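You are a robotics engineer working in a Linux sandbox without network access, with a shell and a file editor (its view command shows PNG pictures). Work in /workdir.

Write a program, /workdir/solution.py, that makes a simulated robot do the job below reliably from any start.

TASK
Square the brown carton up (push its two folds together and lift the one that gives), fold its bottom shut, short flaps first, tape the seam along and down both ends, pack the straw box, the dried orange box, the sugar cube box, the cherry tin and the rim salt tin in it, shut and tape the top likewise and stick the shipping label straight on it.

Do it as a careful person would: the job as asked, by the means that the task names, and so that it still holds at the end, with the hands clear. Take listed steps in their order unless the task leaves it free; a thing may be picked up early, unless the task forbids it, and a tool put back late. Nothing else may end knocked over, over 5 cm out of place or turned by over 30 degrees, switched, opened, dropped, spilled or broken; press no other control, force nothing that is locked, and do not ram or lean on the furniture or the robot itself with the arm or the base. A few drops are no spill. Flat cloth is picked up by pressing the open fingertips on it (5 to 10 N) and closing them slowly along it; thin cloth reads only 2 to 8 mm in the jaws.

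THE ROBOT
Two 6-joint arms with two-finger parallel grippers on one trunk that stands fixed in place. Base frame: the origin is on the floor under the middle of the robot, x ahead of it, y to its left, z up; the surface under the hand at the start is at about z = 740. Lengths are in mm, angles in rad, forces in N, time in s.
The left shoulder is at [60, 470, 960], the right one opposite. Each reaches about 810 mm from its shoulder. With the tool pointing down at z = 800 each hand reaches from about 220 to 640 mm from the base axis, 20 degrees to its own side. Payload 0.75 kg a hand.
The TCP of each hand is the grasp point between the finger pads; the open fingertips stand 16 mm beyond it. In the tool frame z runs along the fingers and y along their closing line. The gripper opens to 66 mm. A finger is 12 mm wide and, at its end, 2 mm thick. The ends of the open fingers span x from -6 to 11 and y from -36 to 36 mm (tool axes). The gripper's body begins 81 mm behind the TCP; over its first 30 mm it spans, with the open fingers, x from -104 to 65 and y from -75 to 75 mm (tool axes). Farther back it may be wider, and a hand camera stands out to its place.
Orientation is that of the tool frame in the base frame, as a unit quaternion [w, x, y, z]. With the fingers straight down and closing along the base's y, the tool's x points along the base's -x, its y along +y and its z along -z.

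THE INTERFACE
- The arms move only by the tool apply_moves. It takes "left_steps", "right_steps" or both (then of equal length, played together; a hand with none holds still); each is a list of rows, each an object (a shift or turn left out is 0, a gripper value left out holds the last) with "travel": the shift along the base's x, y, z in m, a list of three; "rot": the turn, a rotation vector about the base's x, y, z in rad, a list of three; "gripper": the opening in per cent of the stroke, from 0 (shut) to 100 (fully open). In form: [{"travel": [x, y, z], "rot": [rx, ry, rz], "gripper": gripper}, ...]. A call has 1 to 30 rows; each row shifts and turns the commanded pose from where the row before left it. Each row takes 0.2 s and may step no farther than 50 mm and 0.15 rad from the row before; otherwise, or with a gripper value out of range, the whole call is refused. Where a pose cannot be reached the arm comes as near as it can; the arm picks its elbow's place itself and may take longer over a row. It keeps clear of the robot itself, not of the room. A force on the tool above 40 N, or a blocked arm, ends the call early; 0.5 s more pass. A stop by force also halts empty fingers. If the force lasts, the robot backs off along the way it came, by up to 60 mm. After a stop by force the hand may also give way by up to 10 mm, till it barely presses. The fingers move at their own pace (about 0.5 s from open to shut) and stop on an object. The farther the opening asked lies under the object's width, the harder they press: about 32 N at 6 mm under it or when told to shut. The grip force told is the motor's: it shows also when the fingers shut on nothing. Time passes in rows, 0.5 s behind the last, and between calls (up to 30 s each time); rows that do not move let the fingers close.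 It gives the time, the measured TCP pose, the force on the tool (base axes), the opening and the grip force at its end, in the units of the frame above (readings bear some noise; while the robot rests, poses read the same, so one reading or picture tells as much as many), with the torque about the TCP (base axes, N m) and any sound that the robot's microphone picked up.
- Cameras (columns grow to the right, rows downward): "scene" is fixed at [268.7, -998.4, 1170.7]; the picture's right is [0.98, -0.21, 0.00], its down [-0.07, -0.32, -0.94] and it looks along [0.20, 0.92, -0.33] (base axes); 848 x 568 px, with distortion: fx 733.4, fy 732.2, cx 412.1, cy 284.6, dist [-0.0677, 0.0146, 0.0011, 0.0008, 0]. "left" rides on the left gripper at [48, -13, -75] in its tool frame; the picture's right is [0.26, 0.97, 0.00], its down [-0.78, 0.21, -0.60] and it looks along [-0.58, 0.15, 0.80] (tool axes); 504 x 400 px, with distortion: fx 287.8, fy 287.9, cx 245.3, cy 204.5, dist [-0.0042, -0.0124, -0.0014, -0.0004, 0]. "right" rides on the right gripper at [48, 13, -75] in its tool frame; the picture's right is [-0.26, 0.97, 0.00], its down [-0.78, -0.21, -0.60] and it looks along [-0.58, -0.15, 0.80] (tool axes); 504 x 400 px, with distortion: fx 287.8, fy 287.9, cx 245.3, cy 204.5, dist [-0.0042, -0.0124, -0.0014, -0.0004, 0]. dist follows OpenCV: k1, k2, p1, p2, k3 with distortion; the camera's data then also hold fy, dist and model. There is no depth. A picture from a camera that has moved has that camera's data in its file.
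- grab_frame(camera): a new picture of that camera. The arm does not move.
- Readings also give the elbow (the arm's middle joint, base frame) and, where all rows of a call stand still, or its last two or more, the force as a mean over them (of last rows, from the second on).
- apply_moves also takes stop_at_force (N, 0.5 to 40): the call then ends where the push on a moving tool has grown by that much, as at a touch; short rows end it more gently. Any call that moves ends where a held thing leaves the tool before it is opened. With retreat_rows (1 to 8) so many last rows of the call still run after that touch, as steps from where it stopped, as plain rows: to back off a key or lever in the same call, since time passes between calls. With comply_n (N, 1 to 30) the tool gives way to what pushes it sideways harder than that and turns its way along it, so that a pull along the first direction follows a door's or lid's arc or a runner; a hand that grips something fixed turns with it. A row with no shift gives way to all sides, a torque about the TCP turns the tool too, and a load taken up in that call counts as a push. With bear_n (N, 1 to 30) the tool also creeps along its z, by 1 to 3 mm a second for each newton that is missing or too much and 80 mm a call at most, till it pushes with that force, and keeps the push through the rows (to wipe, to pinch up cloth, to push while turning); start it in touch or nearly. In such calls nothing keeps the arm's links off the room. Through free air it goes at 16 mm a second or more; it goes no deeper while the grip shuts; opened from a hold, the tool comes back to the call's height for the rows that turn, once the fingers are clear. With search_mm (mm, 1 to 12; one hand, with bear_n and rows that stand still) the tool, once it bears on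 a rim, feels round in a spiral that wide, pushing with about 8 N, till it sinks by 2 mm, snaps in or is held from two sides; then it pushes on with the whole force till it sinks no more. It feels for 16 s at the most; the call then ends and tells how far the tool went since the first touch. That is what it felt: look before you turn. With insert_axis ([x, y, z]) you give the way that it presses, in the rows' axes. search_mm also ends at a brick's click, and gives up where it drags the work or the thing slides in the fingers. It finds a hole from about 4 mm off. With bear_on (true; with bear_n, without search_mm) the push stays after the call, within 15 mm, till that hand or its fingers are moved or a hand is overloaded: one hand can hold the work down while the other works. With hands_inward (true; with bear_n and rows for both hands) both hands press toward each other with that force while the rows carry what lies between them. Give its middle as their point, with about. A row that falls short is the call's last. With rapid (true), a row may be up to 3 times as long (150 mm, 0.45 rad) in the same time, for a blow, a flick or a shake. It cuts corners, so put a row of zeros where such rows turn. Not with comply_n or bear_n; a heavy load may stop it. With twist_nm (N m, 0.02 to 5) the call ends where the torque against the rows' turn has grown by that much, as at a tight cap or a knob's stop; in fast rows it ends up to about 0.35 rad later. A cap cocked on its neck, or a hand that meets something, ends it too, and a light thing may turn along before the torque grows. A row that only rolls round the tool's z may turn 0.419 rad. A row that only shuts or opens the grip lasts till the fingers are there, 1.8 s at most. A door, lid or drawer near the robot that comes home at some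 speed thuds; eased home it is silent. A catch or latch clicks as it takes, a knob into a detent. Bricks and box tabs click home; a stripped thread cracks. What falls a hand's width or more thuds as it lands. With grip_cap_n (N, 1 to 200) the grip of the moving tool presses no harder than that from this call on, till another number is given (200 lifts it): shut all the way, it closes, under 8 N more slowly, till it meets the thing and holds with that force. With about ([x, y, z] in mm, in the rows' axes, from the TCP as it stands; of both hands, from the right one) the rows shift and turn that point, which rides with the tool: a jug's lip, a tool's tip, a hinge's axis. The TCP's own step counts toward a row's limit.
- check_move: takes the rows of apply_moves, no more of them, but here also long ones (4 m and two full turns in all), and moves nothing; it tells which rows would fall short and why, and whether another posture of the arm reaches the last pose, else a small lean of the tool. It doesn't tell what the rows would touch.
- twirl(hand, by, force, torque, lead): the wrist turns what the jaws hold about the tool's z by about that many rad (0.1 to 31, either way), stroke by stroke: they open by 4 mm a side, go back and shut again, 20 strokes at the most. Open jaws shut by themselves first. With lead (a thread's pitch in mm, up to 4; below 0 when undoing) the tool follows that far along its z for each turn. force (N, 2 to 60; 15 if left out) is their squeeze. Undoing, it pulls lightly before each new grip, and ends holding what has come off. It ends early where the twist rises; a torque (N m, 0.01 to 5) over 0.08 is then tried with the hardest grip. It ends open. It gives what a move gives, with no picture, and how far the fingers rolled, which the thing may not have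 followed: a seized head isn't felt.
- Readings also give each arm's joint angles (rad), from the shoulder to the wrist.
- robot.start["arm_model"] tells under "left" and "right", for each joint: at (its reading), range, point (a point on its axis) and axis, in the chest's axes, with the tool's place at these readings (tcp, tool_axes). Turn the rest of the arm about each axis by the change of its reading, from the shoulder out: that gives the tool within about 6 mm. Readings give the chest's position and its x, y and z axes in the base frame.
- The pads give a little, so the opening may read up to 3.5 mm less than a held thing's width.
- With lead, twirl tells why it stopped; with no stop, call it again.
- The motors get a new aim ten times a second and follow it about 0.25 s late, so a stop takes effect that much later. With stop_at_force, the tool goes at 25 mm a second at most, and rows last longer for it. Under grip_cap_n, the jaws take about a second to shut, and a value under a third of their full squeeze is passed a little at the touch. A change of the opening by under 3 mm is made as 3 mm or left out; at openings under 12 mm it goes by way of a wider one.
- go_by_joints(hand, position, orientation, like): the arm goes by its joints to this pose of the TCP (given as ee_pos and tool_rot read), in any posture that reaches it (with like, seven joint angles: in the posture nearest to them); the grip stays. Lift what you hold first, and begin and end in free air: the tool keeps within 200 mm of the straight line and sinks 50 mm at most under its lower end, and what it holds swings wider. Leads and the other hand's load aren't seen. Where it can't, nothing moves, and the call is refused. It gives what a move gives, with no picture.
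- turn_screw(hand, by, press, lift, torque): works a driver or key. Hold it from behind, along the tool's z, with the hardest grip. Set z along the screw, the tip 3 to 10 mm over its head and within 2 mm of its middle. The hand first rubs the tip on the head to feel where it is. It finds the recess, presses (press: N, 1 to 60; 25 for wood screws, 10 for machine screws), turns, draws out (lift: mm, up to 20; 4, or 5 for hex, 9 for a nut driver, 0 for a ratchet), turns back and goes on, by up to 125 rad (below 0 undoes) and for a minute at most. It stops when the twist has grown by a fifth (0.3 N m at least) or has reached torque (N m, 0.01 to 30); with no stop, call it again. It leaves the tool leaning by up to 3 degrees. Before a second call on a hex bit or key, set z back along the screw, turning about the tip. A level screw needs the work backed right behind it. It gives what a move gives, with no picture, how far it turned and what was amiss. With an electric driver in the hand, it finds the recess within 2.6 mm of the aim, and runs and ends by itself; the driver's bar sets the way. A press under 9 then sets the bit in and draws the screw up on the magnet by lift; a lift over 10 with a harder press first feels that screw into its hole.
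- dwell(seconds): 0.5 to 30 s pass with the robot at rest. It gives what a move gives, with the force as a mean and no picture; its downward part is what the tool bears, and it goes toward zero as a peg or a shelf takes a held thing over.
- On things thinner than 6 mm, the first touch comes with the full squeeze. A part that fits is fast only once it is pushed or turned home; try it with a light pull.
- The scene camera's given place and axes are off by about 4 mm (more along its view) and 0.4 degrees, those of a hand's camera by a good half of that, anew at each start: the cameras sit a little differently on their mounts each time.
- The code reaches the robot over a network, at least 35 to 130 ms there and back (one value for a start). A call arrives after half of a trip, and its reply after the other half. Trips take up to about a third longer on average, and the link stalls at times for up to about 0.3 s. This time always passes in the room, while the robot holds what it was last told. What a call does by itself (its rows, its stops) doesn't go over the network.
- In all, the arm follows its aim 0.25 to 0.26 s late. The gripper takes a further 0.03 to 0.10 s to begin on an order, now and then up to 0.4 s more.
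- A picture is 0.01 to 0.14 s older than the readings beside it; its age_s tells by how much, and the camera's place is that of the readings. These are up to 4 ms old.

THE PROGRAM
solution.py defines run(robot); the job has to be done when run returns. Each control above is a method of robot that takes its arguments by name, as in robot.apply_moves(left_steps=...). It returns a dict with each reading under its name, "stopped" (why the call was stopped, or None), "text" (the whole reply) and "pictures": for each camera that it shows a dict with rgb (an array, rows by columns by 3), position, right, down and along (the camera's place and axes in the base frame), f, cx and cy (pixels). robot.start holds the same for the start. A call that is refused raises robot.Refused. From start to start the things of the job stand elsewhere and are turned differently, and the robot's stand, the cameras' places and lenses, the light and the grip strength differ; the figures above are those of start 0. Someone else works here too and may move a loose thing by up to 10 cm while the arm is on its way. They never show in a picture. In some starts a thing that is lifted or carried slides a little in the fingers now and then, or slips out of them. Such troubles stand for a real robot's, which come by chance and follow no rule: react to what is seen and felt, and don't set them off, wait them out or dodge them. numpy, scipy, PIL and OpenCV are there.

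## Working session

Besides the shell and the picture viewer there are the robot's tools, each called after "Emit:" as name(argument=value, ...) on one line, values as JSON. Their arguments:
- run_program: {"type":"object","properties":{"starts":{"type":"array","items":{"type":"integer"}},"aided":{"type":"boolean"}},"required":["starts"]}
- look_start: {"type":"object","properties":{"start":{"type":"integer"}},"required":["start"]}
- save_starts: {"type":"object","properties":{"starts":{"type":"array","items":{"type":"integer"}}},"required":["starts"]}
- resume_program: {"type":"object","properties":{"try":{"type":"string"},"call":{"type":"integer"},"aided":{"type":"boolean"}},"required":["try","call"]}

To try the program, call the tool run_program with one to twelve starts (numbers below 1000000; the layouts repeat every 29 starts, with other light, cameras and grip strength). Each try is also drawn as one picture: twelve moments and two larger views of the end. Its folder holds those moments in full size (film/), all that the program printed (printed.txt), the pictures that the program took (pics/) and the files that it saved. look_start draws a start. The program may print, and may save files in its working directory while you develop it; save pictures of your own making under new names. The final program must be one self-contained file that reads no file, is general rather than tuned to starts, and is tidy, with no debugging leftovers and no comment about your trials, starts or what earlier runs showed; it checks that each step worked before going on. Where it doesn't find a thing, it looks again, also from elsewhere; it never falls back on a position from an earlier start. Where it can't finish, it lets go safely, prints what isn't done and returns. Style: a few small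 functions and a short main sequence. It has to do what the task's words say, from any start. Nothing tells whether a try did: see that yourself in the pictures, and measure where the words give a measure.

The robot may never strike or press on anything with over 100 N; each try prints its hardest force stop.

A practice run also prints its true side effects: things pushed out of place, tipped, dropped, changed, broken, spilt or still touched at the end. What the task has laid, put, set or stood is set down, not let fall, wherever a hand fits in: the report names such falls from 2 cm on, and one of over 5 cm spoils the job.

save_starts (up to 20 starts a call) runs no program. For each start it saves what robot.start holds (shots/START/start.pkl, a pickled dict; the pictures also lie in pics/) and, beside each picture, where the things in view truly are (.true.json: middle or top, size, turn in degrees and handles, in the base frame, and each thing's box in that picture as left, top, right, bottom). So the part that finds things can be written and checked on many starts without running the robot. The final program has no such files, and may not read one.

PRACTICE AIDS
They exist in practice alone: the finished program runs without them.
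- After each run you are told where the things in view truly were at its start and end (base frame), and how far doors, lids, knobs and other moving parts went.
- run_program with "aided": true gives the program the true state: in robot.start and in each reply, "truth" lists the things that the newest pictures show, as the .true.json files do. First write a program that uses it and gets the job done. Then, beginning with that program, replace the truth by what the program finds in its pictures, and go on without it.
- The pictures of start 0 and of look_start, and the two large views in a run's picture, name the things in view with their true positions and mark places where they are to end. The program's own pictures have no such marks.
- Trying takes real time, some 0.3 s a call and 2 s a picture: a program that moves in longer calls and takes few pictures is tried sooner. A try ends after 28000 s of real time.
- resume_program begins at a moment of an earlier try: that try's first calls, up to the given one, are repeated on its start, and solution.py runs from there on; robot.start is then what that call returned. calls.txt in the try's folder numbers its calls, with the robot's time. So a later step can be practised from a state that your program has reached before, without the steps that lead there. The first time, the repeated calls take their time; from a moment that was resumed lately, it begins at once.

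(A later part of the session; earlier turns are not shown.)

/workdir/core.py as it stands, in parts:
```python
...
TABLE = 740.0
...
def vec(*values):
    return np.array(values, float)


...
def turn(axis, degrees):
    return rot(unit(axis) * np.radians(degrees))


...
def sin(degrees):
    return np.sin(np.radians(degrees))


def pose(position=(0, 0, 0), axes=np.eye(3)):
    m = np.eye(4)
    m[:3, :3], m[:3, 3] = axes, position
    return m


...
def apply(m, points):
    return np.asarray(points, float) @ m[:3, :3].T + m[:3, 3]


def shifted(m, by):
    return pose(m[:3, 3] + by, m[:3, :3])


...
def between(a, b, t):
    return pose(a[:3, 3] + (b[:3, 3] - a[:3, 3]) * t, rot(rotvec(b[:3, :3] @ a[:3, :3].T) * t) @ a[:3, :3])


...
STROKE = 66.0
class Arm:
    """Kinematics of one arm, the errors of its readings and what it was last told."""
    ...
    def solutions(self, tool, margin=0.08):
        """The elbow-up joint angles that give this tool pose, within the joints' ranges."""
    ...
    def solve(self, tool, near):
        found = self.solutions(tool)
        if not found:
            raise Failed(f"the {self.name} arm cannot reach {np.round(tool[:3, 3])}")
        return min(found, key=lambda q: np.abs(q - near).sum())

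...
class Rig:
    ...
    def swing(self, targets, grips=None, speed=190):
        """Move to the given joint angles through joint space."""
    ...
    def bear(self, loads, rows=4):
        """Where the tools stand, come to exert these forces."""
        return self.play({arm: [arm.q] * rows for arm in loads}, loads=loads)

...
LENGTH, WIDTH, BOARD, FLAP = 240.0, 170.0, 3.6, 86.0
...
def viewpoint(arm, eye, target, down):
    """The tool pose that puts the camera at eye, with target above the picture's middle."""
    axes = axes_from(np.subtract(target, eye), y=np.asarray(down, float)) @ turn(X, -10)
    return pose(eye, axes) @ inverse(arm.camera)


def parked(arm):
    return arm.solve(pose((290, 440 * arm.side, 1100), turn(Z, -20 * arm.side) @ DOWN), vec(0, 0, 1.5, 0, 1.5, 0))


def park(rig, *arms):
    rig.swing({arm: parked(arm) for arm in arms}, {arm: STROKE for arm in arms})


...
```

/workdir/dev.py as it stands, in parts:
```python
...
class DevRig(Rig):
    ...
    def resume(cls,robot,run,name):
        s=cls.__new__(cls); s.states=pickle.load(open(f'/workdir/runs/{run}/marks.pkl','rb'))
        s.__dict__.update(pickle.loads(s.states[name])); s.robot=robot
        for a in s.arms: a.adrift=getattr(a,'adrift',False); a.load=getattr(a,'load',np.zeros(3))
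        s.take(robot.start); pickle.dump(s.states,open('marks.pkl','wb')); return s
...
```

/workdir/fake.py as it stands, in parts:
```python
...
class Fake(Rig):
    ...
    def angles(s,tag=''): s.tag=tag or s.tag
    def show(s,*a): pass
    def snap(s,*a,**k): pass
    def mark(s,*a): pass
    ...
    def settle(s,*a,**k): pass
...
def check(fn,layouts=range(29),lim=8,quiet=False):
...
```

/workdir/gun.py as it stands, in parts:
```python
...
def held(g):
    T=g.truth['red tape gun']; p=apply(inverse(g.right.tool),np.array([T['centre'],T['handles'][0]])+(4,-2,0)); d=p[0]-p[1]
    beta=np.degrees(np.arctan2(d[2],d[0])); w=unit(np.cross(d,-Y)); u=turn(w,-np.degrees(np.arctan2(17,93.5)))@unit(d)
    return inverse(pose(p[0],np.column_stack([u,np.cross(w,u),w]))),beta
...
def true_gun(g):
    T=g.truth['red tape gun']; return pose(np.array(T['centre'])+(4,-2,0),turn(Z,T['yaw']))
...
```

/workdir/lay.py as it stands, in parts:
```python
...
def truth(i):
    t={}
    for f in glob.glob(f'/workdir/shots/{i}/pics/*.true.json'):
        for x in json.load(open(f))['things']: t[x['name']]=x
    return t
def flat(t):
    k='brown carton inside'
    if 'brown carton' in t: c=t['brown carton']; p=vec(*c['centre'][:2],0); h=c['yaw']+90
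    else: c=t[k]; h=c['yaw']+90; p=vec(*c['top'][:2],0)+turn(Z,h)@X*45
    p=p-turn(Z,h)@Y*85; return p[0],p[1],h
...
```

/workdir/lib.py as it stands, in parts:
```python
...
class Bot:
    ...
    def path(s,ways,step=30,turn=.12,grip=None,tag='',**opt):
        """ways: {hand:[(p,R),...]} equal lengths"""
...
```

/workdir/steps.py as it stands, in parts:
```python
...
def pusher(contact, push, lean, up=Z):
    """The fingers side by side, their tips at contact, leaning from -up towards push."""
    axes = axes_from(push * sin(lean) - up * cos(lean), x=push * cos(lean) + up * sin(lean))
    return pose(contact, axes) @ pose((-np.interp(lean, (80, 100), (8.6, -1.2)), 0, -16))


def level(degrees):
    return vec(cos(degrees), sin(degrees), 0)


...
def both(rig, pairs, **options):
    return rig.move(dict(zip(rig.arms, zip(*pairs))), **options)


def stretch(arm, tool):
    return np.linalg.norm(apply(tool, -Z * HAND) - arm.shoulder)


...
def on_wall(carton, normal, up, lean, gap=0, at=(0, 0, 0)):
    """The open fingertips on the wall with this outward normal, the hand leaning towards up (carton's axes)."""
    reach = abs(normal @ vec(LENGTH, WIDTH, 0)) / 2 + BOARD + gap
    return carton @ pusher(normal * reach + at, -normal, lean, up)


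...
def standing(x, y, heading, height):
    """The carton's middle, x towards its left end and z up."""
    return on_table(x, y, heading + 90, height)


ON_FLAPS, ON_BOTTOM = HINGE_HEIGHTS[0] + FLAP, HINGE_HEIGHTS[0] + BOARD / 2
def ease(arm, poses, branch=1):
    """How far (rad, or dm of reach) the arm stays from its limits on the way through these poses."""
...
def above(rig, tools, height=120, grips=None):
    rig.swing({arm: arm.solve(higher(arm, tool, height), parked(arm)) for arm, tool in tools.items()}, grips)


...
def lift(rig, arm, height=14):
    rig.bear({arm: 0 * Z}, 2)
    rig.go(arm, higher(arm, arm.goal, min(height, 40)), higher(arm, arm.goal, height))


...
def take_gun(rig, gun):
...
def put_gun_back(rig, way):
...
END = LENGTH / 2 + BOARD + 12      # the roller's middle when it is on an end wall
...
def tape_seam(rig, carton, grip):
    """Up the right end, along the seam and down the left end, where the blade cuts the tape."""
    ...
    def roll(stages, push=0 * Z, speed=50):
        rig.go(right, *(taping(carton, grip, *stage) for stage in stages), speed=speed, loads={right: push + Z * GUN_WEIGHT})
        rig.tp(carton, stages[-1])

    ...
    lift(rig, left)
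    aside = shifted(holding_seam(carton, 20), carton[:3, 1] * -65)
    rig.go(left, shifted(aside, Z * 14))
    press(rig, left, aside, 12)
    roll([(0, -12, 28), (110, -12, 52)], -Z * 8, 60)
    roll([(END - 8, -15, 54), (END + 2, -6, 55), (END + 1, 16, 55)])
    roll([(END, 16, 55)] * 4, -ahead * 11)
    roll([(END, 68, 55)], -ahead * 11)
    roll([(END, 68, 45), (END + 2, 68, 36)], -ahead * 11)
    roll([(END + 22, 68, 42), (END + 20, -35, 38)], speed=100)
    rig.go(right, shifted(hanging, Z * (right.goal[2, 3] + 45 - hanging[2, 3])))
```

```bash
cd /workdir && cat lay.py && cat > t9.py <<'E'
from fake import *
from steps import *
L,R=Arm('left',1),Arm('right',-1)
def flipway(arm,start,end,spin,roll,mid=None,n=13):
    up=turn(Y,roll)@Z
    def hand(c,gap=0):
        return on_wall(c,-Y*arm.side,up,90-13*(c[2,:3]@up),gap,(0,0,-26))
    P=[shifted(hand(start,25),Z*120),hand(start,25),hand(start)]
    for t in np.linspace(0,1,n):
        c=between(start,end,t); c[2,3]=TABLE+185
        if mid is not None: c=c@pose(axes=turn(Z,mid*np.sin(np.pi*t)))
        c=c@pose(-Z*26,turn(Y,180*spin*t))@pose(Z*26); c[2,3]+=26
        P.append(hand(c))
    e=end@pose(axes=turn(Y,180))
    return P+[hand(e),hand(e,25),shifted(hand(e,40),Z*170)]
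if __name__=='__main__':
  for (s,e) in (((431,-50,57),(430,20,75)),((431,-50,57),(400,20,57)),((480,-40,57),(470,60,80)),((400,-100,60),(350,-30,57))):
    S,E=standing(*s,ON_FLAPS),standing(*e,ON_BOTTOM); print(s,e)
    for spin in (1,-1):
        for arm,br in((L,1),(R,1),(R,-1)):
            print('  spin',spin,arm.name[0],br,' '.join(f'{ease(arm,flipway(arm,S,E,spin,r),br):5.2f}' for r in (-45,-30,-15,0,15,30,45)))
E
python t9.py; python - <<'E'
import sys; sys.path.insert(0,'/workdir')
from lay import *
for i in range(29):
    t=truth(i); f=flat(t); print(i,np.round(f).astype(int),' '.join(f"{k.split()[0][:3]}({v['centre'][0]:.0f},{v['centre'][1]:.0f},{v['yaw']:.0f})" for k,v in sorted(t.items()) if not any(w in k for w in('carton','label','gun'))))
E
```

```text
from dev import *
import json,glob
def truth(i):
    t={}
    for f in glob.glob(f'/workdir/shots/{i}/pics/*.true.json'):
        for x in json.load(open(f))['things']: t[x['name']]=x
    return t
def flat(t):
    k='brown carton inside'
    if 'brown carton' in t: c=t['brown carton']; p=vec(*c['centre'][:2],0); h=c['yaw']+90
    else: c=t[k]; h=c['yaw']+90; p=vec(*c['top'][:2],0)+turn(Z,h)@X*45
    p=p-turn(Z,h)@Y*85; return p[0],p[1],h
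if __name__=='__main__':
  W=np.full((5*330,6*330,3),255,np.uint8)
  for i in range(29):
    t=truth(i); x,y,h=flat(t); im=W[(i//6)*330:(i//6+1)*330,(i%6)*330:(i%6+1)*330]
    px=lambda p:np.round(np.stack([165-p[...,1]/4.4,300-(p[...,0]-100)/3.2*.727-60],-1)).astype(np.int32)
    def rect(x,y,h,a,b,col): cv2.polylines(im,[px(apply(on_table(x,y,h),[(-a/2,-b/2,0),(a/2,-b/2,0),(a/2,b/2,0),(-a/2,b/2,0)]))],True,col,1)
    rect(x,y,h,274,410,(0,90,160)); rect(100,0,0,164,1400,(90,90,90))
    for k,v in t.items():
        if 'carton' not in k and 'size' in v and 'centre' in v: rect(*v['centre'][:2],v['yaw'],*v['size'][:2],(0,0,255) if 'gun' in k else (200,0,0) if 'label' in k else (0,130,0))
    cv2.circle(im,tuple(px(vec(450,0,0))),2,(0,0,0),-1); cv2.putText(im,f'{i}: {x:.0f},{y:.0f},{h:.0f}',(5,40),0,.55,(0,0,0),1)
  cv2.imwrite('v/lay.png',np.vstack([W[r*330+20:r*330+240] for r in range(5)]))
(431, -50, 57) (430, 20, 75)
  spin 1 l 1 -1.00 -1.00 -1.00 -1.00 -1.00 -1.00 -1.00
  spin 1 r 1  0.32  0.28  0.23  0.16 -1.00 -1.00 -1.00
  spin 1 r -1 -1.00 -1.00 -1.00 -1.00 -1.00  0.32  0.42
  spin -1 l 1 -1.00 -1.00 -1.00 -1.00 -1.00 -1.00 -1.00
  spin -1 r 1 -1.00 -1.00 -1.00 -1.00 -1.00 -1.00  0.05
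  spin -1 r -1  0.41  0.44  0.24 -1.00 -1.00 -1.00 -1.00
(431, -50, 57) (400, 20, 57)
  spin 1 l 1 -1.00 -1.00 -1.00 -1.00 -1.00 -1.00 -1.00
  spin 1 r 1 -1.00 -1.00 -1.00 -1.00 -1.00 -1.00 -1.00
  spin 1 r -1 -1.00 -1.00 -1.00 -1.00 -1.00  0.32  0.42
  spin -1 l 1 -1.00 -1.00 -1.00 -1.00 -1.00 -1.00 -1.00
  spin -1 r 1 -1.00 -1.00 -1.00 -1.00 -1.00 -1.00 -1.00
  spin -1 r -1  0.44  0.50  0.24 -1.00 -1.00 -1.00 -1.00
(480, -40, 57) (470, 60, 80)
  spin 1 l 1 -1.00 -1.00 -1.00 -1.00 -1.00 -1.00 -1.00
  spin 1 r 1  0.29  0.33  0.36  0.32  0.06 -1.00 -1.00
  spin 1 r -1 -1.00 -1.00 -1.00 -1.00 -1.00  0.23  0.35
  spin -1 l 1 -1.00 -1.00 -1.00 -1.00 -1.00 -1.00 -1.00
  spin -1 r 1 -1.00 -1.00 -1.00 -1.00 -1.00 -1.00  0.04
  spin -1 r -1  0.29  0.33  0.32  0.03 -1.00 -1.00 -1.00
(400, -100, 60) (350, -30, 57)
  spin 1 l 1 -1.00 -1.00 -1.00 -1.00  0.04  0.06 -1.00
  spin 1 r 1 -1.00  0.02  0.04 -1.00 -1.00 -1.00 -1.00
  spin 1 r -1 -1.00 -1.00 -1.00 -1.00 -1.00  0.20  0.22
  spin -1 l 1 -1.00 -1.00 -1.00 -1.00 -1.00 -1.00 -1.00
  spin -1 r 1 -1.00 -1.00 -1.00 -1.00 -1.00 -1.00 -1.00
  spin -1 r -1  0.23  0.32  0.18 -1.00 -1.00 -1.00 -1.00
0 [475 -50   0] che(587,300,159) dri(402,339,-90) rim(646,207,-94) str(310,156,-89) sug(507,465,-127)
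1 [458  40   5] che(456,544,-50) dri(456,326,-49) rim(583,333,156) str(344,435,115) sug(693,246,-20)
2 [475   0   0] che(532,462,172) dri(640,332,-175) rim(610,467,-16) str(340,437,76) sug(659,132,44)
3 [425   0   0] che(487,289,-89) dri(383,326,-34) rim(592,386,149) str(356,480,177) sug(570,290,75)
4 [466 -99   2] che(638,256,-108) dri(474,441,-132) rim(610,386,-43) str(464,179,25) sug(438,291,115)
5 [378  64  15] che(316,348,-109) dri(324,513,129) rim(555,379,66) str(459,477,-103) sug(519,285,87)
6 [ 421 -137   13] che(577,90,-151) dri(309,134,-173) rim(546,237,73) str(377,319,-81) sug(448,216,85)
7 [375   0   0] che(282,475,135) dri(563,410,2) rim(442,471,-36) str(373,295,-73) sug(282,295,-86)
8 [425   0   0] che(297,305,-78) dri(608,329,-16) rim(442,484,-139) str(342,440,95) sug(386,292,154)
9 [525 100   0] che(638,438,84) dri(704,212,-92) rim(607,576,12) str(383,546,-90) sug(499,435,97)
10 [425   0   0] che(587,371,177) dri(403,270,-170) rim(609,100,29) str(324,382,137) sug(440,425,-164)
11 [396 -64  27] che(422,422,-68) dri(441,288,-171) rim(553,364,-127) str(314,294,51) sug(576,175,166)
12 [ 461 -132  -15] che(421,322,55) dri(647,266,161) rim(537,365,-148) str(305,193,-84) sug(479,191,87)
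13 [443 -10  16] che(448,294,-69) dri(610,389,115) rim(447,402,39) str(326,300,-69) sug(585,193,-86)
14 [475 -50   0] che(457,295,-115) dri(449,207,-167) rim(619,406,-14) str(330,314,73) sug(652,278,129)
15 [475 -50   0] che(444,461,-102) dri(481,279,-100) rim(615,423,101) str(349,298,59) sug(612,260,-36)
16 [391 -27  -3] che(314,348,148) dri(498,527,-91) rim(511,337,175) str(354,527,-168) sug(434,272,-102)
17 [422  30 -18] che(355,502,-154) dri(336,322,-80) rim(518,297,-115) str(476,555,-27) sug(629,340,85)
18 [475 -50   0] che(525,387,39) dri(634,414,46) rim(553,275,-145) str(315,312,-88) sug(645,194,172)
19 [ 375 -100    0] che(418,332,9) dri(557,307,-117) rim(458,171,-150) str(330,192,-117) sug(553,-103,-68)
20 [475 -50   0] che(592,426,17) dri(469,246,-124) rim(630,192,78) str(332,392,-63) sug(604,300,-103)
21 [404 -31   0] che(443,514,111) dri(388,313,-78) rim(536,415,68) str(319,462,-79) sug(501,246,-27)
22 [383 -20  -1] blu(470,-760,-90) che(464,395,-110) dri(400,282,-82) gro(295,-803,-90) mir(425,-760,-90) pan(425,-760,-90) pin(380,-760,-90) rim(341,496,-61) str(290,330,101) sug(592,18,6)
23 [434 -36  10] che(602,395,83) dri(308,374,-112) rim(401,307,169) str(474,445,-177) sug(508,307,-135)
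24 [397  30   3] che(335,516,77) dri(446,407,95) rim(480,502,-155) str(299,346,110) sug(438,298,8)
25 [435  43  15] che(451,519,-59) dri(461,357,-136) rim(593,458,82) str(312,435,-122) sug(615,323,-10)
26 [384 -67 -14] che(355,371,2) dri(547,423,72) rim(643,206,165) str(358,253,58) sug(471,248,136)
27 [425   0   0] blu(470,-760,-90) che(308,265,136) dri(594,313,64) gro(295,-803,-90) mir(425,-760,-90) pan(425,-760,-90) pin(380,-760,-90) rim(459,450,-50) str(311,427,-56) sug(599,57,78)
28 [385 -13   7] che(415,268,74) dri(596,451,-164) rim(482,357,39) str(310,404,-107) sug(529,264,-141)
```

```bash
cd /workdir && cat > t10.py <<'E'
from t9 import *
S,E=standing(431,-50,57,ON_FLAPS),standing(430,20,75,ON_BOTTOM)
for spin,roll in((-1,-30),(1,-30)):
  print(spin,roll)
  for T in flipway(L,S,E,spin,roll,n=7):
    print(np.round(T[:3,3]),round(stretch(L,T)),[np.round(q,2) for q in L.solutions(T,-.3) if q[4]>0])
E
python t10.py
```

```text
-1 -30
[500.  61. 966.] 620 []
[500.  61. 846.] 623 []
[486.  40. 846.] 620 []
[486.  40. 920.] 615 []
[480.  55. 922.] 593 [array([0.44, 1.21, 0.61, 1.47, 1.73, 2.36])]
[475.  68. 925.] 554 [array([0.42, 1.02, 1.03, 1.55, 1.62, 2.66])]
[471.  81. 926.] 515 [array([0.4 , 0.87, 1.31, 1.57, 1.47, 3.06])]
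[467.  95. 927.] 495 [array([ 0.38,  0.76,  1.43,  1.5 ,  1.38, -2.71])]
[462. 108. 927.] 496 [array([ 0.37,  0.74,  1.42,  1.41,  1.4 , -2.15])]
[458. 121. 927.] 496 [array([ 0.34,  0.77,  1.42,  1.42,  1.49, -1.65])]
[458. 121. 820.] 507 [array([ 0.34,  1.01,  1.36,  1.44,  1.46, -1.83])]
[464. 145. 820.] 506 [array([ 0.29,  1.01,  1.36,  1.4 ,  1.5 , -1.84])]
[468. 159. 990.] 498 [array([ 0.26,  0.65,  1.41,  1.37,  1.58, -1.53])]
1 -30
[500.  61. 966.] 620 []
[500.  61. 846.] 623 []
[486.  40. 846.] 620 []
[486.  40. 920.] 615 []
[484.  54. 920.] 577 [array([0.44, 1.06, 0.82, 1.33, 1.58, 1.26])]
[481.  67. 920.] 540 [array([0.42, 0.92, 1.14, 1.44, 1.45, 0.56])]
[477.  79. 922.] 521 [array([ 0.4 ,  0.89,  1.27,  1.57,  1.48, -0.07])]
[471.  93. 925.] 520 [array([ 0.38,  0.91,  1.27,  1.58,  1.56, -0.61])]
[464. 107. 926.] 517 [array([ 0.36,  0.88,  1.29,  1.49,  1.59, -1.12])]
[458. 121. 927.] 496 [array([ 0.34,  0.77,  1.42,  1.42,  1.49, -1.65])]
[458. 121. 820.] 507 [array([ 0.34,  1.01,  1.36,  1.44,  1.46, -1.83])]
[464. 145. 820.] 506 [array([ 0.29,  1.01,  1.36,  1.4 ,  1.5 , -1.84])]
[468. 159. 990.] 498 [array([ 0.26,  0.65,  1.41,  1.37,  1.58, -1.53])]
```

```bash
cd /workdir && cat >> steps.py <<'E'


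# ---------------------------------------------------------------- turning the carton upright

def flipping(start, end):
    """The hands' poses on the long walls: the right one rolls the carton end over end, the left one is the pivot."""
    first, last, up = start @ pose(-Z * 26), end @ pose(Z * 26), turn(Y, -30) @ Z

    def hands(share, height=None, gap=0):
        grip = between(first, last, share) @ pose(axes=turn(Y, 180 * share))
        grip[2, 3] = grip[2, 3] if height is None else TABLE + height
        pivot = apply(grip, -Y * (WIDTH / 2 + BOARD + gap))
        return pusher(pivot, level(-95), 103, -Z), on_wall(grip, Y, up, 90 - 13 * grip[2, :3] @ up, gap)

    return [hands(0, 230, 25), hands(0, gap=25), hands(0, gap=10), hands(0),
            *(hands(share, 180) for share in np.linspace(0, 1, 13)),
            hands(1, last[2, 3] - TABLE - 2), hands(1, gap=25), hands(1, 260, 40)]


def flip(rig, start, end):
    left, right = rig.arms
    way = flipping(start, end)

    def squeeze(carton, force):
        return {arm: carton[:3, 1] * arm.side * force for arm in rig.arms}

    above(rig, dict(zip(rig.arms, way[0])), 0, {left: 0, right: STROKE}); rig.angles('above')
    both(rig, way[1:3])
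    rig.settle(left, right); rig.angles('near')
    both(rig, way[3:4], speed=30)
    rig.bear(squeeze(start, 13)); rig.angles('grip'); rig.show()
    both(rig, way[4:5], speed=80); rig.angles('lifted'); rig.show()
    both(rig, way[5:11], loads=squeeze(between(start, end, .5), 13)); rig.angles('half'); rig.show(); rig.snap()
    both(rig, way[11:-3], loads=squeeze(end, 13)); rig.angles('turned'); rig.show()
    both(rig, way[-3:-2], speed=50); rig.angles('down'); rig.show()
    rig.bear(squeeze(end, 0))
    both(rig, way[-2:]); rig.angles('free')
E
cat > t10.py <<'E'
from fake import *
from steps import *
L,R=Arm('left',1),Arm('right',-1)
for (s,e) in (((431,-50,57),(430,30,75)),((431,-50,57),(400,10,80)),((431,-50,57),(400,10,90)),((480,-40,57),(470,60,80)),((400,-100,60),(350,-30,85)),((380,-50,60),(350,-30,90)),((400,-137,55),(350,-30,90)),((460,-130,55),(400,0,90))):
    S,E=standing(*s,ON_FLAPS),standing(*e,ON_BOTTOM); W=flipping(S,E)
    print(s,e,[round(ease(a,w),2) for a,w in zip((L,R),zip(*W))],[np.round(R.solutions(W[k][1],-.2)[0],1) for k in(0,1,-2)])
E
python t10.py
```

```text
(431, -50, 57) (430, 30, 75) [np.float64(0.31), np.float64(0.27)] [array([0.6, 0.1, 2.5, 2.5, 0.9, 0.9]), array([0.6, 0.6, 2.4, 2.6, 1.3, 0.6]), array([ 0.5,  0.8,  2. ,  2.2,  1.2, -2.3])]
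(431, -50, 57) (400, 10, 80) [np.float64(0.31), np.float64(0.32)] [array([0.6, 0.1, 2.5, 2.5, 0.9, 0.9]), array([0.6, 0.6, 2.4, 2.6, 1.3, 0.6]), array([ 0.5,  0.7,  2.1,  2.1,  1.2, -2.3])]
(431, -50, 57) (400, 10, 90) [np.float64(0.31), np.float64(0.39)] [array([0.6, 0.1, 2.5, 2.5, 0.9, 0.9]), array([0.6, 0.6, 2.4, 2.6, 1.3, 0.6]), array([ 0.4,  0.8,  1.9,  1.8,  1.3, -2.2])]
(480, -40, 57) (470, 60, 80) [np.float64(0.19), np.float64(0.32)] [array([0.5, 0.2, 2.3, 2.4, 0.9, 1. ]), array([0.5, 0.6, 2.3, 2.5, 1.2, 0.7]), array([ 0.5,  0.9,  1.7,  2. ,  1.1, -2.1])]
(400, -100, 60) (350, -30, 85) [np.float64(0.31), np.float64(0.48)] [array([ 0.4, -0. ,  2.6,  2.2,  1. ,  0.9]), array([0.4, 0.6, 2.6, 2.4, 1.4, 0.5]), array([ 0.4,  0.7,  2.2,  1.9,  1.3, -2.4])]
(380, -50, 60) (350, -30, 90) [np.float64(0.28), np.float64(0.38)] [array([0.6, 0. , 2.6, 2.5, 1. , 0.8]), array([0.6, 0.6, 2.6, 2.6, 1.4, 0.5]), array([ 0.4,  0.7,  2.1,  1.8,  1.3, -2.3])]
(400, -137, 55) (350, -30, 90) [np.float64(0.24), np.float64(0.37)] [array([ 0.3, -0.1,  2.7,  2.3,  1.1,  0.9]), array([0.3, 0.6, 2.7, 2.4, 1.5, 0.4]), array([ 0.4,  0.7,  2.1,  1.8,  1.3, -2.3])]
(460, -130, 55) (400, 0, 90) [np.float64(0.08), np.float64(0.4)] [array([0.3, 0.1, 2.5, 2.2, 1. , 1. ]), array([0.3, 0.6, 2.5, 2.3, 1.4, 0.6]), array([ 0.4,  0.8,  1.9,  1.8,  1.3, -2.2])]
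```

```bash
cd /workdir && sed -i 's/pusher(pivot, level(-95), 103, -Z)/pusher(pivot, level(-90), 103, -Z)/' steps.py && cat > solution.py <<'E'
import sys; sys.path.insert(0,'/workdir')
from gun import *
def run(robot):
    g=DevRig.resume(robot,'080_start0','done'); L,R=g.arms; C=standing(432,-50,57,ON_FLAPS-.8)
    flip(g,C,standing(420,10,80,ON_BOTTOM)); park(g,L,R); g.snap(); g.angles(); g.mark('flipped')
E
cat > t10.py <<'E'
from fake import *
from steps import *
def fn(g): flip(g,standing(432,-50,57,ON_FLAPS-.8),standing(420,10,80,ON_BOTTOM)); park(g,*g.arms)
check(fn,[0],15)
E
python t10.py
```

```text
   l-jointstep@free 0:13 
   r-jointstep@above 0:12 
```

Emit:
resume_program(try="080_start0", call=202, aided=true)

```text
start 0: the program ran to its end; ended at 445 s after 17 calls; force stops 1, the hardest at 60 N; side effects: none; picture: runs/081_start0/film.png
truly, at the start (base frame, mm): brown carton middle [475.0, 35.0, 742.0], turned -90.0 degrees; straw box middle [310.0, 156.0, 753.0], turned -89.0 degrees; brown carton inside top [430.0, 35.0, 828.0], turned -90.0 degrees; dried orange box middle [402.0, 339.0, 757.0], turned -90.0 degrees; sugar cube box middle [507.0, 465.0, 755.0], turned -127.0 degrees; cherry tin middle [587.0, 300.0, 760.0], turned 159.0 degrees; rim salt tin middle [646.0, 207.0, 754.0], turned -94.0 degrees; shipping label middle [565.0, -505.0, 815.0], turned -90.0 degrees; brown carton left bottom flap middle [385.0, 70.0, 749.0], turned to 0.0 degrees (shut 90.0, open 0.0); brown carton left wall middle [475.0, 70.0, 749.0], turned to 2.0 degrees (shut 90.0, open 0.0); brown carton front bottom flap middle [381.0, 35.0, 742.0], turned to 0.0 degrees (shut 90.0, open 0.0); brown carton back bottom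 flap middle [381.0, -135.0, 752.0], turned to 0.0 degrees (shut 90.0, open 0.0); brown carton right bottom flap middle [385.0, -170.0, 745.0], turned to -0.0 degrees (shut 90.0, open 0.0); brown carton left top flap middle [565.0, 70.0, 749.0], turned to 0.0 degrees (shut 90.0, open 0.0); brown carton back wall middle [475.0, -135.0, 752.0], turned to 178.0 degrees (shut 90.0, open 0.0); brown carton front top flap middle [569.0, 35.0, 742.0], turned to 0.0 degrees (shut 90.0, open 0.0)
truly, at the end (base frame, mm): brown carton middle [392.0, -73.0, 781.0], turned 164.0 degrees; rim salt tin middle [646.0, 207.0, 754.0], turned -94.0 degrees; shipping label middle [565.0, -505.0, 815.0], turned -90.0 degrees; brown carton front top flap middle [375.0, -129.0, 855.0], turned to 0.9 degrees (shut 90.0, open 0.0); red tape gun middle [517.0, -384.0, 769.0], turned 3.0 degrees
truly, parts that move: brown carton left bottom flap turns from 90 (shut) to 0 (open) degrees: 0 at the start, 0 to 90 on the way, 87.7 at the end; brown carton left wall turns from 90 (shut) to 0 (open) degrees: 2 at the start, 2 to 89.9 on the way, 89.5 at the end; brown carton front bottom flap turns from 90 (shut) to 0 (open) degrees: 0 at the start, 0 to 90.3 on the way, 67.4 at the end; brown carton back bottom flap turns from 90 (shut) to 0 (open) degrees: 0 at the start, 0 to 90.1 on the way, 52.5 at the end; brown carton right bottom flap turns from 90 (shut) to 0 (open) degrees: -0 at the start, -0 to 90.2 on the way, 88.9 at the end; brown carton left top flap turns from 90 (shut) to 0 (open) degrees: 0 at the start, 0 to 0 on the way, 0 at the end; brown carton back wall turns from 90 (shut) to 0 (open) degrees: 178 at the start, 90.1 to 178 on the way, 90.5 at the end; brown carton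 front top flap turns from 90 (shut) to 0 (open) degrees: 0 at the start, 0 to 4.2 on the way, 0.9 at the end
#204 above front [380.0, -129.0, 876.0] -32.0 90 in [426.0, -56.0, 921.0] -32.0 kB=53 fB=53 fT=2 lB=89 lw=87.9 rB=89 rw=87.9
#208 near front [383.0, -124.0, 876.0] -31.0 90 in [428.0, -50.0, 921.0] -31.0 kB=53 fB=53 lB=89 lw=87.9 rB=89 rw=87.9
#210 grip front [385.0, -122.0, 877.0] -33.0 90 in [432.0, -49.0, 921.0] -33.0 kB=53 fB=53 lB=88 lw=89.0 rB=88 rw=89.0
#210  l p[488  42 854] e[7.4 1.5 0.9] er[-1.2 -2.   1. ] F[ 7 12 -1] w0.0 q[ 0.5  0.9  1.5  1.8  1.1 -2.4]
#210  r p[ 373 -134  848] e[1.1 3.  2. ] er[ 0.9  0.1 -0. ] F[-14 -16   5] w65.9 q[0.6 0.6 2.4 2.7 1.3 0.6]
#211 lifted front [388.0, -118.0, 970.0] -37.0 80 in [434.0, -56.0, 1029.0] -37.0 kB=53 fB=53 lB=88 lw=89.9 rB=88 rw=89.9
#211  l p[499  41 978] e[18.8  1.1 55.8] er[-0.5 -0.3 -1.3] F[11 12 -3] w0.0 q[ 0.5  0.7  1.4  1.6  1.1 -2. ]
#211  r p[ 379 -127  941] e[ 7.4 10.9 25.1] er[ 3.2 -1.6  0.5] F[ -5 -11 -12] w65.9 q[0.6 0.3 2.4 2.6 1.1 0.7]
#212 half front [383.0, -90.0, 961.0] -97.0 87 in [373.0, 7.0, 966.0] -97.0 kB=52 fB=52 lB=89 lw=87.7 rB=89 rw=87.7
#212  l p[479  79 982] e[20.7  0.4 59.2] er[ 0.7 -0.6 -0.7] F[16 13 -5] w0.0 q[ 0.4  0.6  1.6  1.6  1.1 -2.1]
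#212  r p[ 410 -121  953] e[18.2 -1.  35.4] er[0.8 0.4 3.5] F[-14 -22   4] w65.9 q[ 0.5  0.4  2.2  2.5  1.1 -0.7]
#214 turned front [398.0, -55.0, 910.0] 163.0 73 in [373.0, 7.0, 966.0] -98.0 kB=52 fB=52 lB=89 lw=87.7 rw=87.7
#214  l p[461 111 989] e[25.4 -1.7 66.4] er[ 0.9 -1.6  0.8] F[14 10 -3] w0.0 q[ 0.4  0.4  1.7  1.6  1.1 -2.2]
#214  r p[416 -92 947] e[13.7  1.3 25.7] er[-5.7 -0.   0.9] F[ -6 -18  -8] w65.9 q[ 0.5  0.4  1.9  1.8  1.  -1.8]
#215 down front [398.0, -54.0, 814.0] 161.0 73 in [373.0, 7.0, 966.0] -98.0 kB=60 fB=66 lB=88 lw=89.5 rw=89.5
#215  l p[462 112 893] e[26.2 -1.  74.3] er[ 1.8 -3.4  0.6] F[ 8 12  6] w0.0 q[ 0.4  0.6  1.8  1.7  1.1 -2.4]
#215  r p[411 -88 850] e[ 7.9  4.9 31.5] er[-5.1 -0.7  1.4] F[-11 -14   4] w65.9 q[ 0.5  0.7  1.9  2.   1.1 -2.1]
#217 free front [385.0, -92.0, 770.0] 164.0 34 in [373.0, 7.0, 966.0] -98.0 kB=52 lB=88 lw=89.5 rw=89.5
#219  front [392.0, -73.0, 781.0] 164.0 52 in [373.0, 7.0, 966.0] -98.0
== mark flipped at call 219
```

View /workdir/runs/081_start0/film.png

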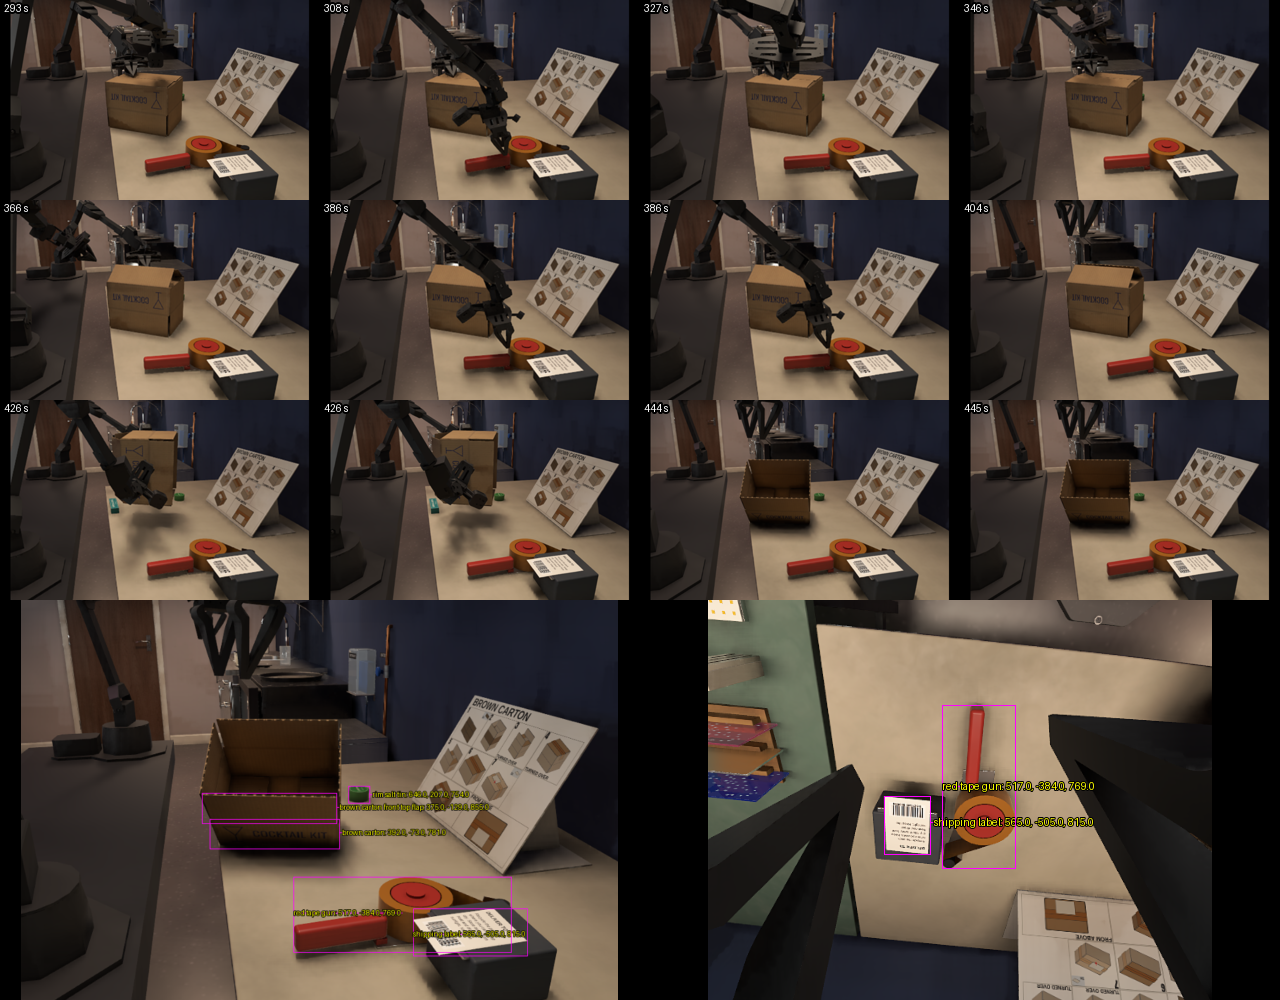

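```bash
cd /workdir && tail -22 runs/081_start0/calls.txt | cut -c1-250; head -c 600 runs/081_start0/printed.txt; ls runs/081_start0/film runs/081_start0
```

```text
198 394.4 s apply_moves
199 397.5 s apply_moves
200 397.6 s grab_frame
201 403.9 s apply_moves
202 404.0 s grab_frame
203 410.8 s apply_moves
204 412.0 s apply_moves
205 413.9 s apply_moves
206 414.7 s apply_moves
207 415.5 s apply_moves
208 416.3 s apply_moves
209 417.3 s apply_moves
210 418.7 s apply_moves
211 420.4 s apply_moves
212 425.9 s apply_moves
213 426.0 s grab_frame
214 431.8 s apply_moves
215 434.7 s apply_moves
216 436.3 s apply_moves
217 438.9 s apply_moves
218 444.4 s apply_moves
219 444.5 s grab_frame
#204 above front [380.0, -129.0, 876.0] -32.0 90 in [426.0, -56.0, 921.0] -32.0 kB=53 fB=53 fT=2 lB=89 lw=87.9 rB=89 rw=87.9
#208 near front [383.0, -124.0, 876.0] -31.0 90 in [428.0, -50.0, 921.0] -31.0 kB=53 fB=53 lB=89 lw=87.9 rB=89 rw=87.9
#210 grip front [385.0, -122.0, 877.0] -33.0 90 in [432.0, -49.0, 921.0] -33.0 kB=53 fB=53 lB=88 lw=89.0 rB=88 rw=89.0
#210  l p[488  42 854] e[7.4 1.5 0.9] er[-1.2 -2.   1. ] F[ 7 12 -1] w0.0 q[ 0.5  0.9  1.5  1.8  1.1 -2.4]
#210  r p[ 373 -134  848] e[1.1 3.  2. ] er[ 0.9  0.1 -0. ] F[-14 -16   5] w65.9 q[0.6 0.6 2.4 2.7 1.3 0.6]
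#211 lifted front [388runs/081_start0:
calls.txt
film
film.png
load.pkl
marks.pkl
p_213_scene.pkl
p_213_scene.png
p_219_scene.pkl
p_219_scene.png
pics
printed.txt
solution.py

runs/081_start0/film:
00_293s.png
01_308s.png
02_327s.png
03_346s.png
04_366s.png
05_386s.png
06_386s.png
07_404s.png
08_426s.png
09_426s.png
10_444s.png
11_445s.png
```

```bash
cd /workdir && diff <(head -202 runs/080_start0/calls.txt) <(head -202 runs/081_start0/calls.txt) | head -30; sed -n 146,170p runs/081_start0/calls.txt | tr '\n' ';'; python - <<'E'
import cv2,numpy as np
ims=[cv2.imread(f'/workdir/runs/081_start0/film/{n}.png') for n in('01_308s','02_327s','03_346s')]
print(ims[0].shape)
cv2.imwrite('/workdir/v/m.png',np.hstack([i[:, 150:700] for i in ims]))
E
```

```text
160,202c160,202
< 160 316.3 s apply_moves
< 161 317.2 s apply_moves
< 162 321.0 s apply_moves
< 163 327.7 s apply_moves
< 164 329.3 s apply_moves
< 165 329.4 s grab_frame
< 166 331.8 s apply_moves
< 167 333.9 s apply_moves
< 168 334.7 s apply_moves
< 169 335.5 s apply_moves
< 170 336.3 s apply_moves
< 171 337.5 s apply_moves
< 172 339.0 s apply_moves
< 173 340.8 s apply_moves
< 174 342.8 s apply_moves
< 175 344.0 s apply_moves
< 176 346.1 s apply_moves
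< 177 347.1 s apply_moves
< 178 348.1 s apply_moves
< 179 349.3 s apply_moves
< 180 350.6 s apply_moves
< 181 351.9 s apply_moves
< 182 357.3 s apply_moves
< 183 359.6 s apply_moves
< 184 361.1 s apply_moves
< 185 362.9 s apply_moves
< 186 365.9 s apply_moves
< 187 368.3 s apply_moves
< 188 373.5 s apply_moves
146 290.8 s apply_moves;147 292.6 s apply_moves;148 292.7 s grab_frame;149 298.4 s apply_moves;150 298.5 s grab_frame;151 304.0 s apply_moves;152 305.6 s apply_moves;153 306.4 s apply_moves;154 307.2 s apply_moves;155 308.1 s apply_moves;156 309.7 s apply_moves;157 310.5 s apply_moves;158 311.3 s apply_moves;159 313.3 s apply_moves;160 316.2 s apply_moves;161 317.0 s apply_moves;162 320.7 s apply_moves;163 327.3 s apply_moves;164 328.9 s apply_moves;165 329.1 s grab_frame;166 331.5 s apply_moves;167 333.5 s apply_moves;168 334.4 s apply_moves;169 335.2 s apply_moves;170 336.0 s apply_moves;(400, 640, 3)
```

View /workdir/v/m.png

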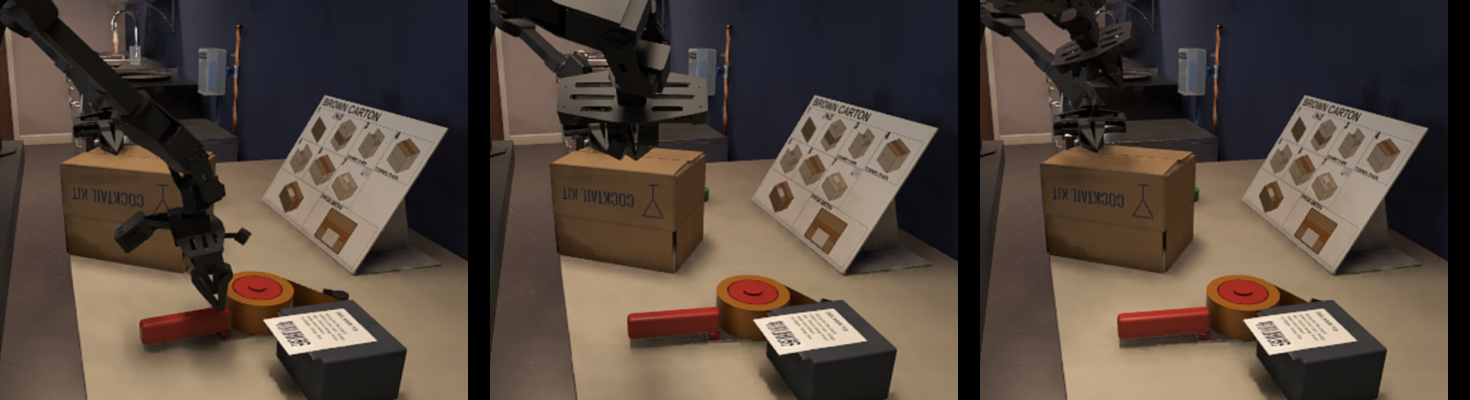

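```bash
cd /workdir && for r in 077 078 079; do echo $r; grep -E 'gripped|tight|lifted|hanging|swiv|>>.*(stop|left|slip)' runs/${r}_start0/printed.txt | cut -c1-170 | head -8; done; cat > solution.py <<'E'
import sys; sys.path.insert(0,'/workdir')
from gun import *
def run(robot):
    g=DevRig.resume(robot,'066_start0','long'); L,R=g.arms; C=standing(430,-51,57,ON_FLAPS-.8)
    g.swing({R:parked(R)},{R:50}); g.snap()
    way=take_gun(g,true_gun(g)); g.mem['way']=way; g.snap(R); g.angles(); g.mark('gun')
E
```

```text
077
#157 gripped gun [514.0, -366.0, 769.0] 0.0 1 739.0 grip at [-45.9 -14.9  -2.2] beta 13.0 w 24.4 F 11.2 e [-1.  3.  1.] [-0.12  0.5  -2.62] 
#158 swivelled gun [554.0, -379.0, 841.0] -7.0 30 736.0 grip at [-50.9 -15.9  -4.9] beta 41.6 w 22.6 F 11.0 e [-2.  2. -1.] [-0.05  0.83 -2.74] 
#159 tight gun [554.0, -379.0, 842.0] -6.0 31 736.0 grip at [-50.2 -15.8  -4.8] beta 41.9 w 22.2 F 30.7 e [-1.  1.  0.] [-0.04  0.83 -2.75] 
#161 lifted gun [542.0, -376.0, 941.0] -6.0 60 792.0 grip at [-50.6 -16.8  -4.4] beta 44.2 w 21.8 F 29.6 e [-2.  2. -0.] [ 0.14  1.82 -2.87] 
#166 hanging gun [551.0, -386.0, 1088.0] 6.0 98 931.0 grip at [-53.1 -15.5  -6.5] beta 51.6 w 21.8 F 29.4 e [ 0. -1.  1.] [ 0.06  0.87 -0.04] 
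  #168 >> ['stopped in row 4 (right hand): the force on the tool passed its limit at 42 N (the readings are from after the stop); the commanded pose is now the measured o
#182 gripped gun [511.0, -370.0, 769.0] -5.0 0 740.0 grip at [-45.4 -15.5  -2.1] beta 12.2 w 22.6 F 11.7 e [1. 2. 1.] [-0.12  0.49 -2.63] 
#183 swivelled gun [549.0, -375.0, 841.0] -6.0 30 736.0 grip at [-48.7 -15.7  -4.1] beta 41.1 w 22.6 F 11.4 e [ 1.  3. -2.] [-0.05  0.82 -2.75] 
078
#155 gripped gun [514.0, -368.0, 769.0] 0.0 0 740.0 grip at [-45.9 -14.5  -3.6] beta 12.3 w 24.8 F 12.3 e [-1.  1. -1.] [-0.14  0.5  -2.6 ] 
#157 tight gun [555.0, -379.0, 841.0] -7.0 30 736.0 grip at [-51.3 -15.7  -5.4] beta 42.2 w 22.2 F 30.7 e [-1.  1. -1.] [-0.05  0.83 -2.74] 
#158 lifted gun [544.0, -376.0, 941.0] -6.0 60 791.0 grip at [-51.6 -16.4  -5.9] beta 45.3 w 21.8 F 29.7 e [-1.  3.  0.] [ 0.14  1.81 -2.87] 
#160 hanging gun [409.0, -431.0, 1028.0] 55.0 95 872.0 grip at [-53.5 -15.6  -6.2] beta 47.2 w 21.8 F 29.2 e [-0. -3.  2.] [ 0.9   1.27 -1.53] 
079
#154 gripped gun [514.0, -366.0, 769.0] 0.0 0 740.0 grip at [-45.9 -15.6  -3.9] beta 12.0 w 24.4 F 11.9 e [-1.  1. -2.] [-0.13  0.51 -2.62] 
#156 tight gun [545.0, -376.0, 836.0] -5.0 28 736.0 grip at [-50.2 -14.8  -4.4] beta 39.3 w 22.2 F 31.0 e [-0.  2.  0.] [-0.06  0.8  -2.72] 
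#157 lifted gun [528.0, -376.0, 948.0] -8.0 67 794.0 grip at [-49.8 -16.3  -4.7] beta 45.5 w 21.8 F 28.5 e [-2.  1.  2.] [ 0.17  1.95 -2.85] 
    rig.go(arm, *way[10:]); rig.gun('hanging')
```

Emit:
resume_program(try="081_start0", call=148, aided=true)

```text
start 0: the program ran to its end; ended at 328 s after 15 calls; force stops 0; side effects: kit carton back bottom is still touched; kit carton front bottom is still touched; kit gun is still touched; picture: runs/082_start0/film.png
truly, at the start (base frame, mm): brown carton middle [475.0, 35.0, 742.0], turned -90.0 degrees; straw box middle [310.0, 156.0, 753.0], turned -89.0 degrees; brown carton inside top [430.0, 35.0, 828.0], turned -90.0 degrees; dried orange box middle [402.0, 339.0, 757.0], turned -90.0 degrees; sugar cube box middle [507.0, 465.0, 755.0], turned -127.0 degrees; cherry tin middle [587.0, 300.0, 760.0], turned 159.0 degrees; rim salt tin middle [646.0, 207.0, 754.0], turned -94.0 degrees; shipping label middle [565.0, -505.0, 815.0], turned -90.0 degrees; brown carton left bottom flap middle [385.0, 70.0, 749.0], turned to 0.0 degrees (shut 90.0, open 0.0); brown carton left wall middle [475.0, 70.0, 749.0], turned to 2.0 degrees (shut 90.0, open 0.0); brown carton front bottom flap middle [381.0, 35.0, 742.0], turned to 0.0 degrees (shut 90.0, open 0.0); brown carton back bottom flap middle [381.0, -135.0, 752.0], turned to 0.0 degrees (shut 90.0, open 0.0); brown carton right bottom flap middle [385.0, -170.0, 745.0], turned to -0.0 degrees (shut 90.0, open 0.0); brown carton left top flap middle [565.0, 70.0, 749.0], turned to 0.0 degrees (shut 90.0, open 0.0); brown carton back wall middle [475.0, -135.0, 752.0], turned to 178.0 degrees (shut 90.0, open 0.0); brown carton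 front top flap middle [569.0, 35.0, 742.0], turned to 0.0 degrees (shut 90.0, open 0.0)
truly, at the end (base frame, mm): brown carton middle [376.0, -121.0, 876.0], turned -33.0 degrees; brown carton inside top [423.0, -48.0, 921.0], turned -33.0 degrees; shipping label middle [565.0, -505.0, 815.0], turned -90.0 degrees; brown carton left bottom flap middle [358.0, -9.0, 923.0], turned to 90.0 degrees (shut 90.0, open 0.0); brown carton front bottom flap middle [399.0, -85.0, 927.0], turned to 90.3 degrees (shut 90.0, open 0.0); brown carton back bottom flap middle [452.0, -15.0, 927.0], turned to 90.1 degrees (shut 90.0, open 0.0); red tape gun middle [409.0, -428.0, 1028.0], turned 56.0 degrees; brown carton left wall middle [323.0, 16.0, 876.0], turned to 87.7 degrees (shut 90.0, open 0.0); brown carton right bottom flap middle [493.0, -91.0, 923.0], turned to 90.2 degrees (shut 90.0, open 0.0); brown carton left top flap middle [323.0, 16.0, 786.0], turned to -0.0 degrees (shut 90.0, open 0.0); brown carton front top flap middle [378.0, -119.0, 783.0], turned to 4.0 degrees (shut 90.0, open 0.0); brown carton right wall middle [528.0, -116.0, 876.0], turned to 87.7 degrees (shut 90.0, open 0.0); brown carton right top flap middle [528.0, -116.0, 786.0], turned to 0.0 degrees (shut 90.0, open 0.0); label feeder middle [591.0, -505.0, 777.0], turned -90.0 degrees
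truly, parts that move: brown carton left bottom flap turns from 90 (shut) to 0 (open) degrees: 0 at the start, 0 to 90 on the way, 90 at the end; brown carton left wall turns from 90 (shut) to 0 (open) degrees: 2 at the start, 2 to 87.7 on the way, 87.7 at the end; brown carton front bottom flap turns from 90 (shut) to 0 (open) degrees: 0 at the start, 0 to 90.3 on the way, 90.3 at the end; brown carton back bottom flap turns from 90 (shut) to 0 (open) degrees: 0 at the start, 0 to 90.1 on the way, 90.1 at the end; brown carton right bottom flap turns from 90 (shut) to 0 (open) degrees: -0 at the start, -0 to 90.2 on the way, 90.2 at the end; brown carton left top flap turns from 90 (shut) to 0 (open) degrees: 0 at the start, 0 to 0 on the way, -0 at the end; brown carton back wall turns from 90 (shut) to 0 (open) degrees: 178 at the start, 178 to 178 on the way, 178 at the end; brown carton front top flap turns from 90 (shut) to 0 (open) degrees: 0 at the start, 0 to 4.2 on the way, 4 at the end
#157 gripped gun [514.0, -366.0, 769.0] 1.0 1 740.0 grip at [-46.3 -15.1  -0.5] beta 12.0 w 24.8 F 12.4 e [-2.  1.  2.] [-0.11  0.52 -2.62] 
#159 tight gun [547.0, -377.0, 837.0] -6.0 28 736.0 grip at [-51.5 -14.6  -3.2] beta 39.4 w 22.2 F 30.8 e [-1.  2.  0.] [-0.04  0.81 -2.74] 
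#160 lifted gun [532.0, -374.0, 938.0] -7.0 59 790.0 grip at [-51.9 -16.2  -3. ] beta 45.5 w 21.8 F 28.8 e [-1.  3.  1.] [ 0.14  1.75 -2.86] 
#162 hanging gun [409.0, -428.0, 1028.0] 56.0 96 872.0 grip at [-53.6 -15.9  -4. ] beta 45.5 w 21.8 F 29.3 e [-1. -2.  2.] [ 0.94  1.27 -1.56] 
#163  front [376.0, -121.0, 876.0] -33.0 90 in [423.0, -48.0, 921.0] -33.0 kB=90 fB=90 fT=4 lB=90 lw=87.7 rB=90 rw=87.7
== mark gun at call 163
```

```bash
cd /workdir
python - <<'E'
import re
s=open('/workdir/steps.py').read()
s=s.replace("""    roll([(END, 68, 45), (END + 2, 68, 36)], -ahead * 11)
    roll([(END + 22, 68, 42), (END + 20, -35, 38)], speed=100)
""","""    roll([(END, 58, 48)], -ahead * 11)
    roll([(END + 1, 58, 42)], -ahead * 11)
    roll([(END + 3, 58, 36)], -ahead * 11)
    roll([(END + 22, 58, 42), (END + 20, -35, 38)], speed=100)
""")
open('/workdir/steps.py','w').write(s)
E
cat > solution.py <<'E'
import sys; sys.path.insert(0,'/workdir')
from gun import *
def run(robot):
    g=DevRig.resume(robot,'082_start0','gun'); L,R=g.arms; C=standing(430,-51,57,ON_FLAPS-.8)
    H,_=held(g)
    tape_seam(g,C,H); g.mark('taped')
    put_gun_back(g,g.mem['way']); lift(g,L,100); c=apply(C,(124,0,20))
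    g.swing({L:L.solve(viewpoint(L,c+C[:3,0]*130+Z*150+vec(40,60,0),c,-Z),parked(L))},{L:66}); g.snap(L); park(g,L,R); g.snap(); g.angles(); g.mark('done')
    flip(g,standing(432,-50,57,ON_FLAPS-.8),standing(420,10,80,ON_BOTTOM)); park(g,L,R); g.snap(); g.angles(); g.mark('flipped')
E
```

```text
(no output)
```

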